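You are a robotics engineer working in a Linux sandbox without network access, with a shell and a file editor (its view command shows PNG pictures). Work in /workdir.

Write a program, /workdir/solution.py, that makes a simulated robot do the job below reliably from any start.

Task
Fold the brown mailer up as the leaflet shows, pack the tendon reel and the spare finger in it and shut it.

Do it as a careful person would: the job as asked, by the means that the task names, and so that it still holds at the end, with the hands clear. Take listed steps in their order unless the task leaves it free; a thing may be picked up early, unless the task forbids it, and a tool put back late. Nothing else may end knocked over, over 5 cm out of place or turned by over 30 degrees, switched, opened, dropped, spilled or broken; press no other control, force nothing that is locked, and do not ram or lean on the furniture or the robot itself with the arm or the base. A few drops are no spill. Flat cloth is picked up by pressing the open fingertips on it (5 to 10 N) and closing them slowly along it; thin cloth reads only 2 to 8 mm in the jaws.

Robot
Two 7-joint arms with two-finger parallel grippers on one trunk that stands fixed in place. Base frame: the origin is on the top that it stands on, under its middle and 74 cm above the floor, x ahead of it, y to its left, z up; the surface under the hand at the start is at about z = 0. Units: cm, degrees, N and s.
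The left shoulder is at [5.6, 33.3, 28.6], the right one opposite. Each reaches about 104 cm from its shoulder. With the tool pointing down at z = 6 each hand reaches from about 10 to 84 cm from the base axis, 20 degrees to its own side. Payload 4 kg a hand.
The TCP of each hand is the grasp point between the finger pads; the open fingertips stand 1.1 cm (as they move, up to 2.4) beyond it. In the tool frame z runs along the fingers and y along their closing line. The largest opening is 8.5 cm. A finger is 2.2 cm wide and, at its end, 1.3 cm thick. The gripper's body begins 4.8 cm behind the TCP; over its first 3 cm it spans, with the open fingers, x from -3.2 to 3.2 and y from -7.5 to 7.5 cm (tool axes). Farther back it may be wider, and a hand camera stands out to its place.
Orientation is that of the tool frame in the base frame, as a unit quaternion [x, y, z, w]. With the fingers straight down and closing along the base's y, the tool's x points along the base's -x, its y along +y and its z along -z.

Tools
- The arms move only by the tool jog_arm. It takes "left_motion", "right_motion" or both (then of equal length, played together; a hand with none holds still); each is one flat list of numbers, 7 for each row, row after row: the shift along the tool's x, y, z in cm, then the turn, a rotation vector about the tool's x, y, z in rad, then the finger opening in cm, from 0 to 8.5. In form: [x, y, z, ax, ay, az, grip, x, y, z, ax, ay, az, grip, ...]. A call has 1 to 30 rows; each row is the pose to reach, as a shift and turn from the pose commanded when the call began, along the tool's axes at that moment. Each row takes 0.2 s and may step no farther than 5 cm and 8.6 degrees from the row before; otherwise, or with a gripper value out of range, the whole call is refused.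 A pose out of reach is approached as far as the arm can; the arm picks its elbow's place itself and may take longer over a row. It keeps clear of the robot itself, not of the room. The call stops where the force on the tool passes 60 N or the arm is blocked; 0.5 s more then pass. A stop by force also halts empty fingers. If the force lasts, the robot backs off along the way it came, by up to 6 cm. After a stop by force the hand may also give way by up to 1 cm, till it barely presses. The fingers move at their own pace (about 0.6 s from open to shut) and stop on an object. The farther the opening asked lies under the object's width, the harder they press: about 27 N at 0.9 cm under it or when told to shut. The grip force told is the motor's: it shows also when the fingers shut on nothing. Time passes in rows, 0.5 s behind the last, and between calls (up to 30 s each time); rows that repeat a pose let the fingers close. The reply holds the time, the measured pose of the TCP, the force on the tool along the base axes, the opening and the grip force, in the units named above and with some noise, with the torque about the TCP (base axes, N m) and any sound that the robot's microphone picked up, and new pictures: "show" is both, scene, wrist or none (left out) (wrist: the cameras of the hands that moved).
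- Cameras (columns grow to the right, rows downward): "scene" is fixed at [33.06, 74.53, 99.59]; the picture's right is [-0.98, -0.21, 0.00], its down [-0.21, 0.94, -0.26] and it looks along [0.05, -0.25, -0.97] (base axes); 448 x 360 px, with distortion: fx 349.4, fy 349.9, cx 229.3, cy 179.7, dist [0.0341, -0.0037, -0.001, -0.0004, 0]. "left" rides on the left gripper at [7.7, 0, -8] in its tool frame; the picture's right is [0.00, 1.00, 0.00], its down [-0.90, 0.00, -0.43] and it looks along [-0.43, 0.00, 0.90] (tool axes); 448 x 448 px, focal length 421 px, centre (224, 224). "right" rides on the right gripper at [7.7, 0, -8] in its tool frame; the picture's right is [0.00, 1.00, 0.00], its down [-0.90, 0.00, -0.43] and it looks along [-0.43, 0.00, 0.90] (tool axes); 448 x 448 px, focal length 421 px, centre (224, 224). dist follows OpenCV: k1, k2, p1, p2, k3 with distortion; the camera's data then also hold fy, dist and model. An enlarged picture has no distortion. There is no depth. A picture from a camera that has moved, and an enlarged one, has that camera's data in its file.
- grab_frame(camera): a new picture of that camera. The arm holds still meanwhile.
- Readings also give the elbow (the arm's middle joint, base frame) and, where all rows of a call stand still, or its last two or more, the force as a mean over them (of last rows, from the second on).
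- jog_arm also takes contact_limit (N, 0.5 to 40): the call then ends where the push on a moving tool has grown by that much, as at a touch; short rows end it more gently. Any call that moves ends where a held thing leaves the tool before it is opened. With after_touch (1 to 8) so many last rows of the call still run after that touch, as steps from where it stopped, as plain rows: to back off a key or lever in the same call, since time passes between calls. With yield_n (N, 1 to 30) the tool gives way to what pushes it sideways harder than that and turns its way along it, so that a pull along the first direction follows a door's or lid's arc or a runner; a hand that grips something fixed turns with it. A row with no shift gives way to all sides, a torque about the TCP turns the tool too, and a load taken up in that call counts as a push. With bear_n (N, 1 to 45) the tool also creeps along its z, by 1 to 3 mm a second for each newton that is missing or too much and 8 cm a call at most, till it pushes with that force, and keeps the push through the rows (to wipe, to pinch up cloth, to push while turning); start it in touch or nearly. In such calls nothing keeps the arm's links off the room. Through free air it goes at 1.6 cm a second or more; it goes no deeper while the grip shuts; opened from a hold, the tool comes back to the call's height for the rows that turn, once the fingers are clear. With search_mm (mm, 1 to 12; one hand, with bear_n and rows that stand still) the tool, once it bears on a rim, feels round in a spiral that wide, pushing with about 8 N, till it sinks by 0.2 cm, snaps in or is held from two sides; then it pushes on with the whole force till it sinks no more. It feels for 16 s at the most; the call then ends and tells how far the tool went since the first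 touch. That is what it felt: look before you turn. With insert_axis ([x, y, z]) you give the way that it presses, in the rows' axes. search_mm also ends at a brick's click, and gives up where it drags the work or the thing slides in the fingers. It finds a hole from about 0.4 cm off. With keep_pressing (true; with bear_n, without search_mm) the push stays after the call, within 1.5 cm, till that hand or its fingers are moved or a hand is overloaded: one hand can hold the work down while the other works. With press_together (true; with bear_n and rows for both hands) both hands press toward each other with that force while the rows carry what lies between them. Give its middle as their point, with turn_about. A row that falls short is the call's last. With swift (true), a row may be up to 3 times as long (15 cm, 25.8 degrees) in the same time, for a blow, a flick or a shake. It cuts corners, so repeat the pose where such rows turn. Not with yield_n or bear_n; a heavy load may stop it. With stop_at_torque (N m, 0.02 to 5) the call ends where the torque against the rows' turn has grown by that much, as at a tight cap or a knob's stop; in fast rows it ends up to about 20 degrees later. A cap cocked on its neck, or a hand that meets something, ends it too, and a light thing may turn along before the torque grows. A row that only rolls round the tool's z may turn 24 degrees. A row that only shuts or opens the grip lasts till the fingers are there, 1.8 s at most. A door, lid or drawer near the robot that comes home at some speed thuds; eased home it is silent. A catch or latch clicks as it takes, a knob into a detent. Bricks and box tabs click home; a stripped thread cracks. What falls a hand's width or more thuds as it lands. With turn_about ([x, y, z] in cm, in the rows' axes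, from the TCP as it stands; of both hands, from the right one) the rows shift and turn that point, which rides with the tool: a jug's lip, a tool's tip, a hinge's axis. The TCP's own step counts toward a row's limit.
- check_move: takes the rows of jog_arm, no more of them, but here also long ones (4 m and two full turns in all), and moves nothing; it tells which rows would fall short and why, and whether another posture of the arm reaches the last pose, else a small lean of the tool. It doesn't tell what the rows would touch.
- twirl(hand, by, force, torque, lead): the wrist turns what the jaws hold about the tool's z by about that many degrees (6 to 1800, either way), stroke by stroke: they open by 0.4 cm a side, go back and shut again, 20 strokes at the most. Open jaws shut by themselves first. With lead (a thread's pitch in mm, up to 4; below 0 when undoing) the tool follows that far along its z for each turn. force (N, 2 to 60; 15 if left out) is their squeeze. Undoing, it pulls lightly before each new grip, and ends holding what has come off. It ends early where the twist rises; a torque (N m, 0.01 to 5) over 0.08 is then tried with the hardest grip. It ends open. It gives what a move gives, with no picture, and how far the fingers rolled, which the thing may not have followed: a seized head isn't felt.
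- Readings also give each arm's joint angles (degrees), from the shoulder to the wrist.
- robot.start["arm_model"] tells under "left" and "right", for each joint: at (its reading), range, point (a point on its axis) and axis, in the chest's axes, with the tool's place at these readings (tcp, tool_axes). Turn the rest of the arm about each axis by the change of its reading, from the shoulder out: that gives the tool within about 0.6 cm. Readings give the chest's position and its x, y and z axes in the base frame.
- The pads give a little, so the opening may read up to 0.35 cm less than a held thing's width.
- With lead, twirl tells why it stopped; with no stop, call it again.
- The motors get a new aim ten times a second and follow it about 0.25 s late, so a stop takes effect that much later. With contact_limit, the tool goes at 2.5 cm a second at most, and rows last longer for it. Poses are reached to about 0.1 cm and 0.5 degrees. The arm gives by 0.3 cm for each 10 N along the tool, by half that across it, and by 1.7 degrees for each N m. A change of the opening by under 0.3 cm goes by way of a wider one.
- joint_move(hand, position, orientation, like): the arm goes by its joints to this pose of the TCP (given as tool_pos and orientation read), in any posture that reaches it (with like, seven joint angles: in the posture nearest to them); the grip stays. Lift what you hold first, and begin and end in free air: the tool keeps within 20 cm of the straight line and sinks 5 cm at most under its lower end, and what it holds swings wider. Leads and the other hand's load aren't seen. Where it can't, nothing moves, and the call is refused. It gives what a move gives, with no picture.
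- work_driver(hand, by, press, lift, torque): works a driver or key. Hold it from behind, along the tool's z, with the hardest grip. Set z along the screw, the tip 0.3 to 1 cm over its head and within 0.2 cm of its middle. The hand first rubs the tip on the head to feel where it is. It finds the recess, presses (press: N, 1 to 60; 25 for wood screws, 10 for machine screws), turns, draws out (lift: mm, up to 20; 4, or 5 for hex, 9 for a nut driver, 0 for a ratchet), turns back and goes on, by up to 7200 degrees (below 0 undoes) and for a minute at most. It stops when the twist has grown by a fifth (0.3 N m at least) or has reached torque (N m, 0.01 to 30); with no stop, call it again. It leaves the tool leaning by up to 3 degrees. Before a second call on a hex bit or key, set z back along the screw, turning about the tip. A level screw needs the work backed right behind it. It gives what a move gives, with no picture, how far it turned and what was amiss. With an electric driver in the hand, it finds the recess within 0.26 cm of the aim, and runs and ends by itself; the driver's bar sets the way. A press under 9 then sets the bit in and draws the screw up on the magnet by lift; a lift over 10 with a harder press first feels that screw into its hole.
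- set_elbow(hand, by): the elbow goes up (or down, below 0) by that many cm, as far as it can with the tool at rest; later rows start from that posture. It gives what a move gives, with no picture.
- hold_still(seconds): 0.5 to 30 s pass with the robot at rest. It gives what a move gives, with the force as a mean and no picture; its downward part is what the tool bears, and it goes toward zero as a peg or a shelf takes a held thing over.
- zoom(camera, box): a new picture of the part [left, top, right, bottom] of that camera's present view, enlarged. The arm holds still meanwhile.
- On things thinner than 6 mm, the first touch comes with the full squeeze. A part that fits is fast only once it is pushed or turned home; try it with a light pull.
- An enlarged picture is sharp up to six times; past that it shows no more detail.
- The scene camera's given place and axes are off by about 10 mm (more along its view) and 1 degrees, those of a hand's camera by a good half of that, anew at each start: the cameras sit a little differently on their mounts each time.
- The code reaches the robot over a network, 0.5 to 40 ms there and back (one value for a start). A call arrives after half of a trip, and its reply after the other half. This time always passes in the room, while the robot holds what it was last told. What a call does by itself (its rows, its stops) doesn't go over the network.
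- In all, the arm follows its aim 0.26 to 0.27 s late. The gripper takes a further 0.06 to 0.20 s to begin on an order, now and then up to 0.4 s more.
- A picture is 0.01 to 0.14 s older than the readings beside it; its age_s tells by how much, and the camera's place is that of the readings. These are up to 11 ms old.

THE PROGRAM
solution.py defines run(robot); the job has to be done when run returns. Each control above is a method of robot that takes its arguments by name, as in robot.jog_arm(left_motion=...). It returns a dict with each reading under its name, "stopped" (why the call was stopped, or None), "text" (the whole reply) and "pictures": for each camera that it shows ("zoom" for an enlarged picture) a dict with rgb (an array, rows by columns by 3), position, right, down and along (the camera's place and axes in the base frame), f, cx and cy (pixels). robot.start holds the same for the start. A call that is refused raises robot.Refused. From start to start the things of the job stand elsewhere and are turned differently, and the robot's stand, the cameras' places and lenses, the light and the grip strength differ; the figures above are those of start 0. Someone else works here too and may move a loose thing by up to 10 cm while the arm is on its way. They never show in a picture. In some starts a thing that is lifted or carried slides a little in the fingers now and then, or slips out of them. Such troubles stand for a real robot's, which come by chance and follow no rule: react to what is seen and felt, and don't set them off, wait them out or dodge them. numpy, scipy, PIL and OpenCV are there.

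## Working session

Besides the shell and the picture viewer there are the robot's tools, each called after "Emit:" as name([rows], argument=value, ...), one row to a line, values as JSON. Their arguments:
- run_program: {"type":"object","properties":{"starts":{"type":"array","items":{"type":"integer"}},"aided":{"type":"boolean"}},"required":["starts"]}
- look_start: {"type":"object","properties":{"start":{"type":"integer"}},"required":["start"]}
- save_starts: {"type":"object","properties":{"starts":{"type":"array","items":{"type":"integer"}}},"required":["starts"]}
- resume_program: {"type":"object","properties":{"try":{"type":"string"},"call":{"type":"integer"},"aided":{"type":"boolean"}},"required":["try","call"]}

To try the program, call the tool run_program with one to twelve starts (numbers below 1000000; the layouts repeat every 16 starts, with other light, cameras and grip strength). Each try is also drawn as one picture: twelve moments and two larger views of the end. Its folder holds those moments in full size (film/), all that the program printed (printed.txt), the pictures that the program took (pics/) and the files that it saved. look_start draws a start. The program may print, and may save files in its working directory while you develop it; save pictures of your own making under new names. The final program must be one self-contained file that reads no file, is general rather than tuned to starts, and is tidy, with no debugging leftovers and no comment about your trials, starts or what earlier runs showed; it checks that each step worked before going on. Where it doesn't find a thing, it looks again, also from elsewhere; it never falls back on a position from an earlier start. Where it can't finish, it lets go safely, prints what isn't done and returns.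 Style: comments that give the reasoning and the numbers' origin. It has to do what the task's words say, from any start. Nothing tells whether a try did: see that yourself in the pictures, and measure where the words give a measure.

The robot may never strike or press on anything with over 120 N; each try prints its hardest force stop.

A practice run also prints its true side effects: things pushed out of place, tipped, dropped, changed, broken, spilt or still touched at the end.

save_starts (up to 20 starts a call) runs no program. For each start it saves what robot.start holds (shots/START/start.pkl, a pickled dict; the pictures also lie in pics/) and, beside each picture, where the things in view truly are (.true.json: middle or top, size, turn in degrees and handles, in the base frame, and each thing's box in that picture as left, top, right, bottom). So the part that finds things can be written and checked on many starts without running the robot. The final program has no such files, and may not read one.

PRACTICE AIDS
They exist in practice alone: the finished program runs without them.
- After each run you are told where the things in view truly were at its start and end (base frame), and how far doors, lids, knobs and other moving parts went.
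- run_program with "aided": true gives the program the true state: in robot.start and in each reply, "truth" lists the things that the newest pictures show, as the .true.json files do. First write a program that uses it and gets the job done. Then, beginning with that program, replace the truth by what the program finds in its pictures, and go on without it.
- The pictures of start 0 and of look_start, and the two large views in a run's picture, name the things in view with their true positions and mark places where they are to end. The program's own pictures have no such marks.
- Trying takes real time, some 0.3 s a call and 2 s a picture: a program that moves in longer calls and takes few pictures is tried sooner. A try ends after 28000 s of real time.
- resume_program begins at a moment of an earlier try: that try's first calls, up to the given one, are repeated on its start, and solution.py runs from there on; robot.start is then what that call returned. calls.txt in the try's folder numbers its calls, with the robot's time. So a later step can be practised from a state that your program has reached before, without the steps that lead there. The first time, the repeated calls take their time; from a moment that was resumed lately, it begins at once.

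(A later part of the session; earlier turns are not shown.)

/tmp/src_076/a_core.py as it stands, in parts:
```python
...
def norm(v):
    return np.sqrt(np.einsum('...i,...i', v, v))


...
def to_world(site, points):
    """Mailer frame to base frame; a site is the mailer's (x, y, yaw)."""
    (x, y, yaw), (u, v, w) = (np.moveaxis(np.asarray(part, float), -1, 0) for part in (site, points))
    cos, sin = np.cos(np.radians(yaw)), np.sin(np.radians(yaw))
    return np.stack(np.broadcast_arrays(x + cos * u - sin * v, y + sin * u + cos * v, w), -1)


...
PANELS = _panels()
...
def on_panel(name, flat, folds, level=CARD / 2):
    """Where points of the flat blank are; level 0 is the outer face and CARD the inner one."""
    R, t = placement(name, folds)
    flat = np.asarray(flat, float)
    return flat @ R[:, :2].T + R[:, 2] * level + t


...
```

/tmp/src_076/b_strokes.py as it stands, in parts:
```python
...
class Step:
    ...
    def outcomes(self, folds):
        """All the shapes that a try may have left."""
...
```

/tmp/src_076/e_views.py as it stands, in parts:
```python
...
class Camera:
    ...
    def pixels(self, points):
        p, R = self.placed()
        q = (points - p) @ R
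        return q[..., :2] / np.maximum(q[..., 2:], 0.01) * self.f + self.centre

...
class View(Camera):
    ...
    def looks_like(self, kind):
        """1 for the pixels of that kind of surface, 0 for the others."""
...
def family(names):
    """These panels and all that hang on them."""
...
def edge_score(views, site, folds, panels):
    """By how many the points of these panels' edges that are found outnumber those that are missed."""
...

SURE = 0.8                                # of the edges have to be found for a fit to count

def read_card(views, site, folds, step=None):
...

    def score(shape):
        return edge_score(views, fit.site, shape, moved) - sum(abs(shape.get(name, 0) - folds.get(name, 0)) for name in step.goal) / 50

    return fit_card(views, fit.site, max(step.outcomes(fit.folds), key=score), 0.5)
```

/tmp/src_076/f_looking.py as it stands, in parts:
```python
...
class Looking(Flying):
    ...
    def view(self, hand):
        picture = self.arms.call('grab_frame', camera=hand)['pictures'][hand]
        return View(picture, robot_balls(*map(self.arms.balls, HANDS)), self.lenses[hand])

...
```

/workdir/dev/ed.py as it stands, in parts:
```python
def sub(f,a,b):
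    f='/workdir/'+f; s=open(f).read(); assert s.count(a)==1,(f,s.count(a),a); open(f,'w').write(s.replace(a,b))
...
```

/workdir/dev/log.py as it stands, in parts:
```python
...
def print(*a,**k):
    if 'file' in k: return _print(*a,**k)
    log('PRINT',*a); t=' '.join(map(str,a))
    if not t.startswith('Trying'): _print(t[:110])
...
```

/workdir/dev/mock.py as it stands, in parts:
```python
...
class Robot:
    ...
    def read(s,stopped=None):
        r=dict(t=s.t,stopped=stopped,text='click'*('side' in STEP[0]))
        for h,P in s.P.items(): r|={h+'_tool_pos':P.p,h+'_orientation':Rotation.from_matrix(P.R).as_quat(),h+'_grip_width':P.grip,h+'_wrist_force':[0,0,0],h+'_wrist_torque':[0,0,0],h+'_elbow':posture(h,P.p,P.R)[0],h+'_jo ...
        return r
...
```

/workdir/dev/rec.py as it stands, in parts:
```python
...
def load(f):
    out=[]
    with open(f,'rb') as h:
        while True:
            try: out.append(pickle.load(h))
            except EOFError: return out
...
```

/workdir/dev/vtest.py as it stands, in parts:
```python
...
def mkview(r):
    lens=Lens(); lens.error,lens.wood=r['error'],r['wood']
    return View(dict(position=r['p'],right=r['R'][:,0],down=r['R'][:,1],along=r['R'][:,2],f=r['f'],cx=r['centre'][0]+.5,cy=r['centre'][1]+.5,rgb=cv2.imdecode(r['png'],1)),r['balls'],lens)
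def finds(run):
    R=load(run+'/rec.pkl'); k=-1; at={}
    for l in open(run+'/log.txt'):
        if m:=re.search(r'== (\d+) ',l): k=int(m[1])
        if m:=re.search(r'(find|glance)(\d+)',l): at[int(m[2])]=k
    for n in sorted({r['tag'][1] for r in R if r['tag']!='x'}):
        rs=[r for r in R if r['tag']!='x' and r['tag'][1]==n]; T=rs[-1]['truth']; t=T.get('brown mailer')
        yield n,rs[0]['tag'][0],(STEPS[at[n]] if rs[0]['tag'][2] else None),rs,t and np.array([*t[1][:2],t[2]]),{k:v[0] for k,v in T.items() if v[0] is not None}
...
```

View /workdir/v/a.png

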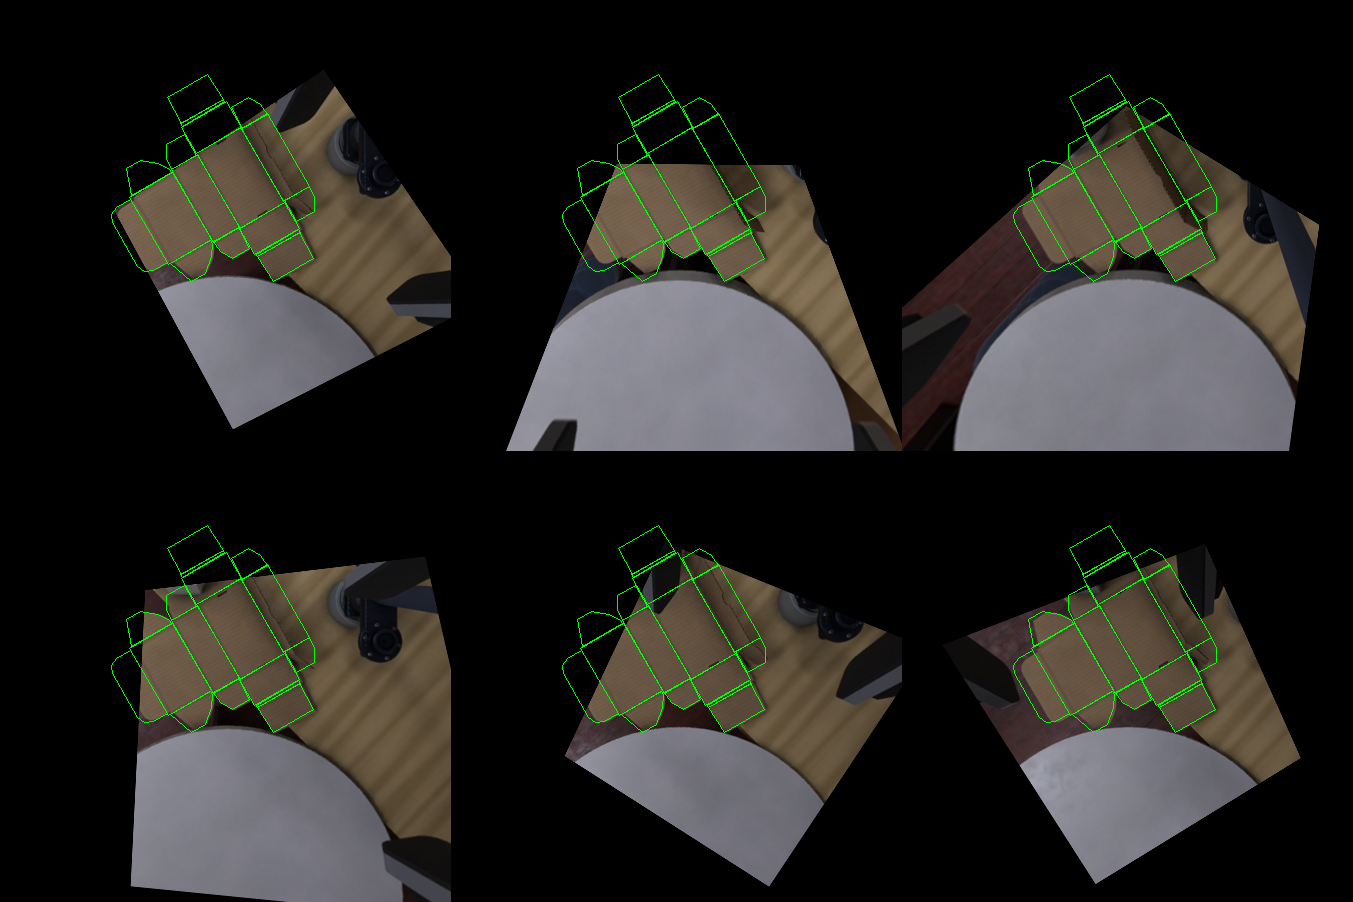

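```bash
cd /workdir; cat > /tmp/sil.py <<'E'
import sys; sys.argv=sys.argv[:1]
exec(open('/workdir/dev/vtest.py').read().split("if __name__")[0])
ims=[]
for run,n in (('076_start45',2),('076_start50',24),('076_start54',42),('076_start55',8),('076_start47',19),('076_start57',20),('076_start49',55),('076_start53',8),('076_start46',8),('076_start59',44)):
    r=[r for r in load(f'runs/{run}/rec.pkl') if r['tag']!='x' and r['tag'][1]==n][0]
    v=mkview(r); red=v.red-v.lens.wood[0]; yel=v.yellow-v.lens.wood[1]
    c=np.nan_to_num(v.looks_like('card'),nan=.5)
    ims.append(np.vstack([cv2.resize(x,(224,224),interpolation=cv2.INTER_AREA) for x in (v.rgb[...,::-1],np.dstack([c*255]*3).astype('u1'),np.dstack([np.clip(128+red*1500,0,255)]*3).astype('u1'))]))
cv2.imwrite('v/a.png',np.vstack([np.hstack(ims[:5]),np.hstack(ims[5:])]))
E
python /tmp/sil.py
```

```text
(no output)
```

View /workdir/v/a.png

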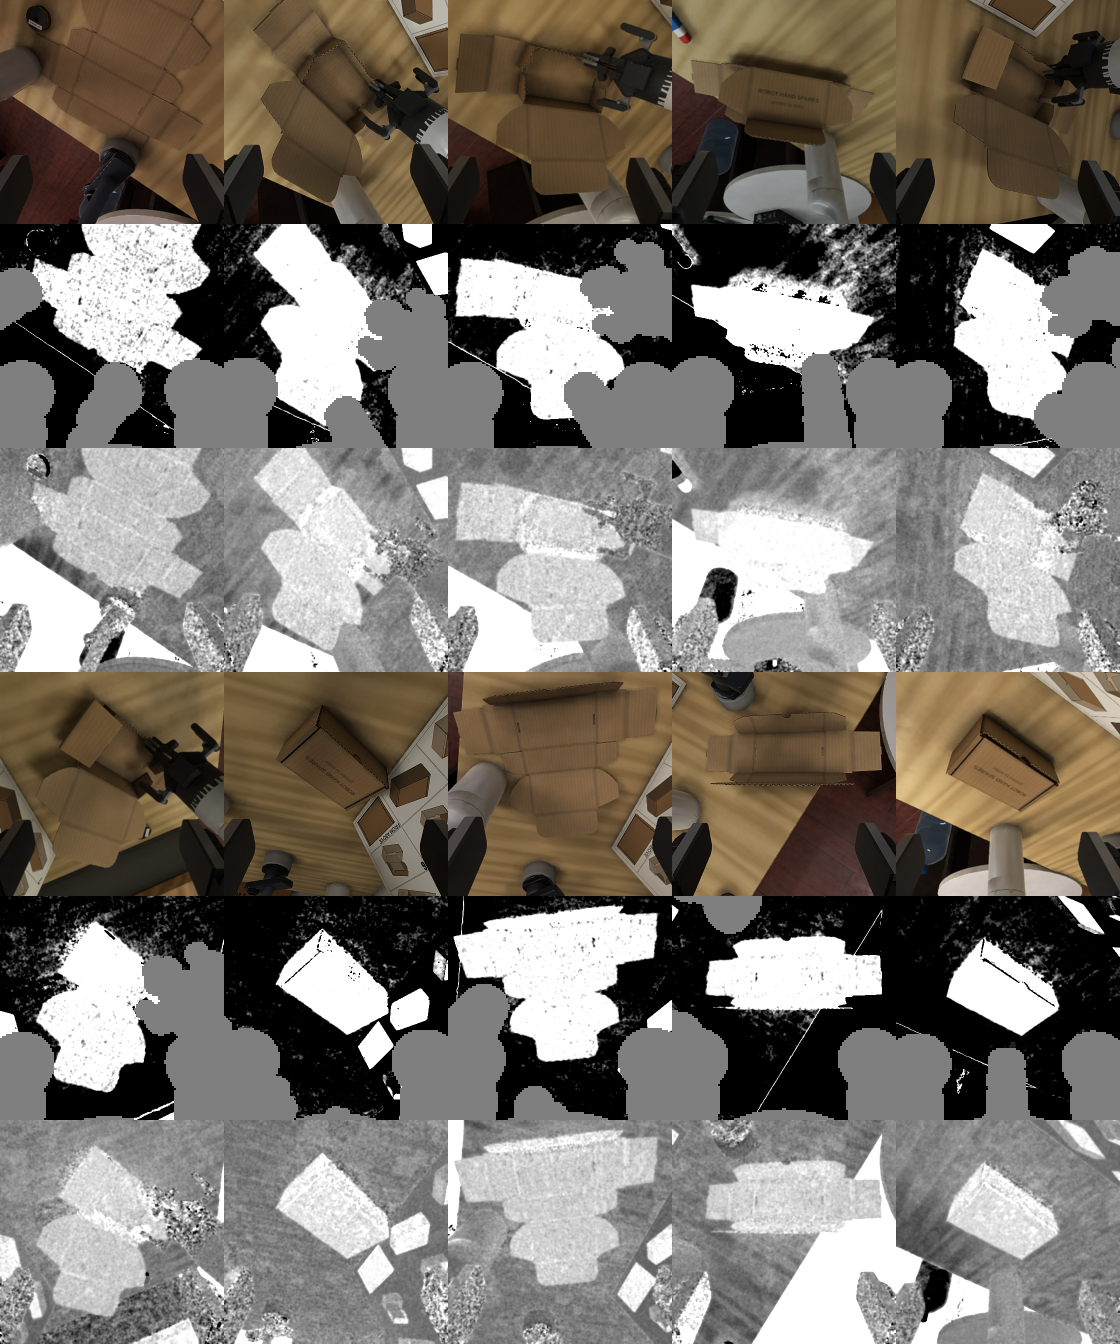

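```bash
cd /workdir; cat dev/ed.py; cat > /tmp/e1.py <<'E'
exec(open('/workdir/dev/ed.py').read())
sub('src/e_views.py','''SURE = 0.8 ''','''def covered(view, site, folds, panels):
    """The pixels that these panels cover in a picture of a quarter the size."""
    mask = np.zeros(view.size[::-1] // 4, 'u1')
    for name in panels:
        corners = view.pixels(to_world(site, on_panel(name, PANELS[name].outline, folds)))
        cv2.fillConvexPoly(mask, np.clip(corners * 2 - 3, -9000, 9000).round().astype('i4'), 1, shift=3)
    return mask > 0


def unexplained(view, site, folds, panels):
    """For each such pixel outside these panels: its area in square cm if it shows card, else minus that."""
    card = cv2.resize(np.nan_to_num(2 * view.looks_like('card') - 1), tuple(view.size // 4), interpolation=cv2.INTER_AREA)
    return np.where(covered(view, site, folds, panels), 0, card * (4 * norm(view.p - site * [1, 1, 0]) / view.f) ** 2)


SURE = 0.8 ''')
sub('src/e_views.py','''    def score(shape):
        return edge_score(views, fit.site, shape, moved) - sum(abs(shape.get(name, 0) - folds.get(name, 0)) for name in step.goal) / 50
''','''    areas = [unexplained(view, fit.site, fit.folds, rest) for view in views]

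    def score(shape):
        """Edges alone would take the creases of a flat flap for a standing one; its silhouette tells them apart."""
        silhouette = sum(area[covered(view, fit.site, shape, moved)].sum() for view, area in zip(views, areas))
        return (edge_score(views, fit.site, shape, moved) + 0.6 * silhouette
                - sum(abs(shape.get(name, 0) - folds.get(name, 0)) for name in step.goal) / 50)
''')
E
python /tmp/e1.py; cat > /tmp/sil2.py <<'E'
import sys; runs=sys.argv[1:]; sys.argv=sys.argv[:1]
exec(open('/workdir/dev/vtest.py').read().split("if __name__")[0])
W=(0,.3,.6,1.2); tot=np.zeros(len(W)); N=0
for run in runs:
  cnt={}
  for n,kind,step,rs,t,T in finds('runs/'+run):
    if kind!='find' or not step or t is None or rs[0]['tag'][2]!=step.title or step.kind=='pack': continue
    cnt[step.title]=cnt.get(step.title,0)+1
    if cnt[step.title]>3 or (step.kind in('upright',) and cnt[step.title]>1): continue
    views=[mkview(r) for r in rs[:2]]; moved=family(step.goal); rest=[x for x in PANELS if x not in moved]
    folds={**rs[0]['seen'],**{k:v for k,v in T.items() if k in rest and k in rs[0]['seen']}}; step.stroked=True
    site=t+np.array([.1,-.1,.3])
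    areas=[unexplained(v,site,folds,rest) for v in views]; out=step.outcomes(folds)
    if len(out)>400: out=[s for s in out if all(abs(s[k]-T[k])<25 or (s[k]//4)%3==0 for k in step.goal)]
    e=np.array([edge_score(views,site,s,moved)-sum(abs(s.get(k,0)-folds.get(k,0)) for k in step.goal)/50 for s in out])
    a=np.array([sum(ar[covered(v,site,s,moved)].sum() for v,ar in zip(views,areas)) for s in out])
    key=lambda s:[s[k] for k in step.goal]+([s[f'{step.subject} wall top']+s[f'{step.subject} inner wall']] if step.kind in('side','roll') else [])
    res=[np.array(key(out[(e+w*a).argmax()])) for w in W]; tr=np.array(key(T)); er=np.array([abs(r-tr).max() for r in res]); tot+=er>12; N+=1
    if er.max()>12: print(run,n,step.title[:22],tr.round(),*[r.round() for r in res],flush=True)
print(N,tot)
E
export OMP_NUM_THREADS=1; time ( python /tmp/sil2.py 076_start45 076_start50 076_start54 076_start47 076_start53 076_start46 > /tmp/s1.txt 2>&1 & python /tmp/sil2.py 076_start49 076_start51 076_start59 076_start57 076_start55 > /tmp/s2.txt 2>&1; wait ); cat /tmp/s1.txt /tmp/s2.txt
```

```text
def sub(f,a,b):
    f='/workdir/'+f; s=open(f).read(); assert s.count(a)==1,(f,s.count(a),a); open(f,'w').write(s.replace(a,b))
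def cut(f,a,b,new):
    f='/workdir/'+f; s=open(f).read(); assert s.count(a)==1,(f,s.count(a),a); i=s.index(a); j=s.index(b,i) if b else len(s); open(f,'w').write(s[:i]+new+s[j:])
076_start45 2 raise the front wall [9.] [118] [4] [4] [4]
076_start50 17 raise the right side [40. 30.] [57.  1.] [41. 33.] [41. 33.] [41. 33.]
076_start50 23 roll in and lock the r [12. 28.] [ 90 180] [17. 25.] [ 9. 33.] [ 9. 33.]
076_start50 24 roll in and lock the r [14. 28.] [ 90 180] [13. 33.] [13. 33.] [13. 33.]
076_start54 22 roll in and lock the r [28. 28.] [37.  9.] [37.  9.] [37.  9.] [25. 33.]
076_start54 26 roll in and lock the r [29. 24.] [37.  9.] [37.  9.] [37.  9.] [37.  9.]
076_start54 30 roll in and lock the r [28. 24.] [37.  9.] [37.  9.] [37.  9.] [37.  9.]
076_start54 45 roll in and lock the l [ 90. 138.] [ 53 121] [ 53 121] [ 53 121] [ 53 121]
076_start46 10 set the back wall upri [46. 74.] [49  3] [49 39] [49 39] [49 39]
61 [9. 5. 5. 4.]
076_start59 24 raise the left side [42. 33.] [57.  1.] [45. 25.] [45. 25.] [41. 33.]
076_start59 44 shut the lid [90. 89.] [87 73] [87 85] [87 85] [87 85]
076_start57 20 roll in and lock the r [ 51. 110.] [53 97] [53 97] [53 97] [53 97]
076_start57 28 roll in and lock the r [ 51. 111.] [53 97] [53 97] [53 97] [53 97]
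076_start55 2 raise the front wall [71.] [70] [67] [49] [49]
076_start55 8 set the back wall upri [50. 76.] [61 -9] [57 39] [57 39] [61 39]
66 [5. 3. 4. 4.]
real	1m22.993s
user	2m37.530s
sys	0m3.941s
```

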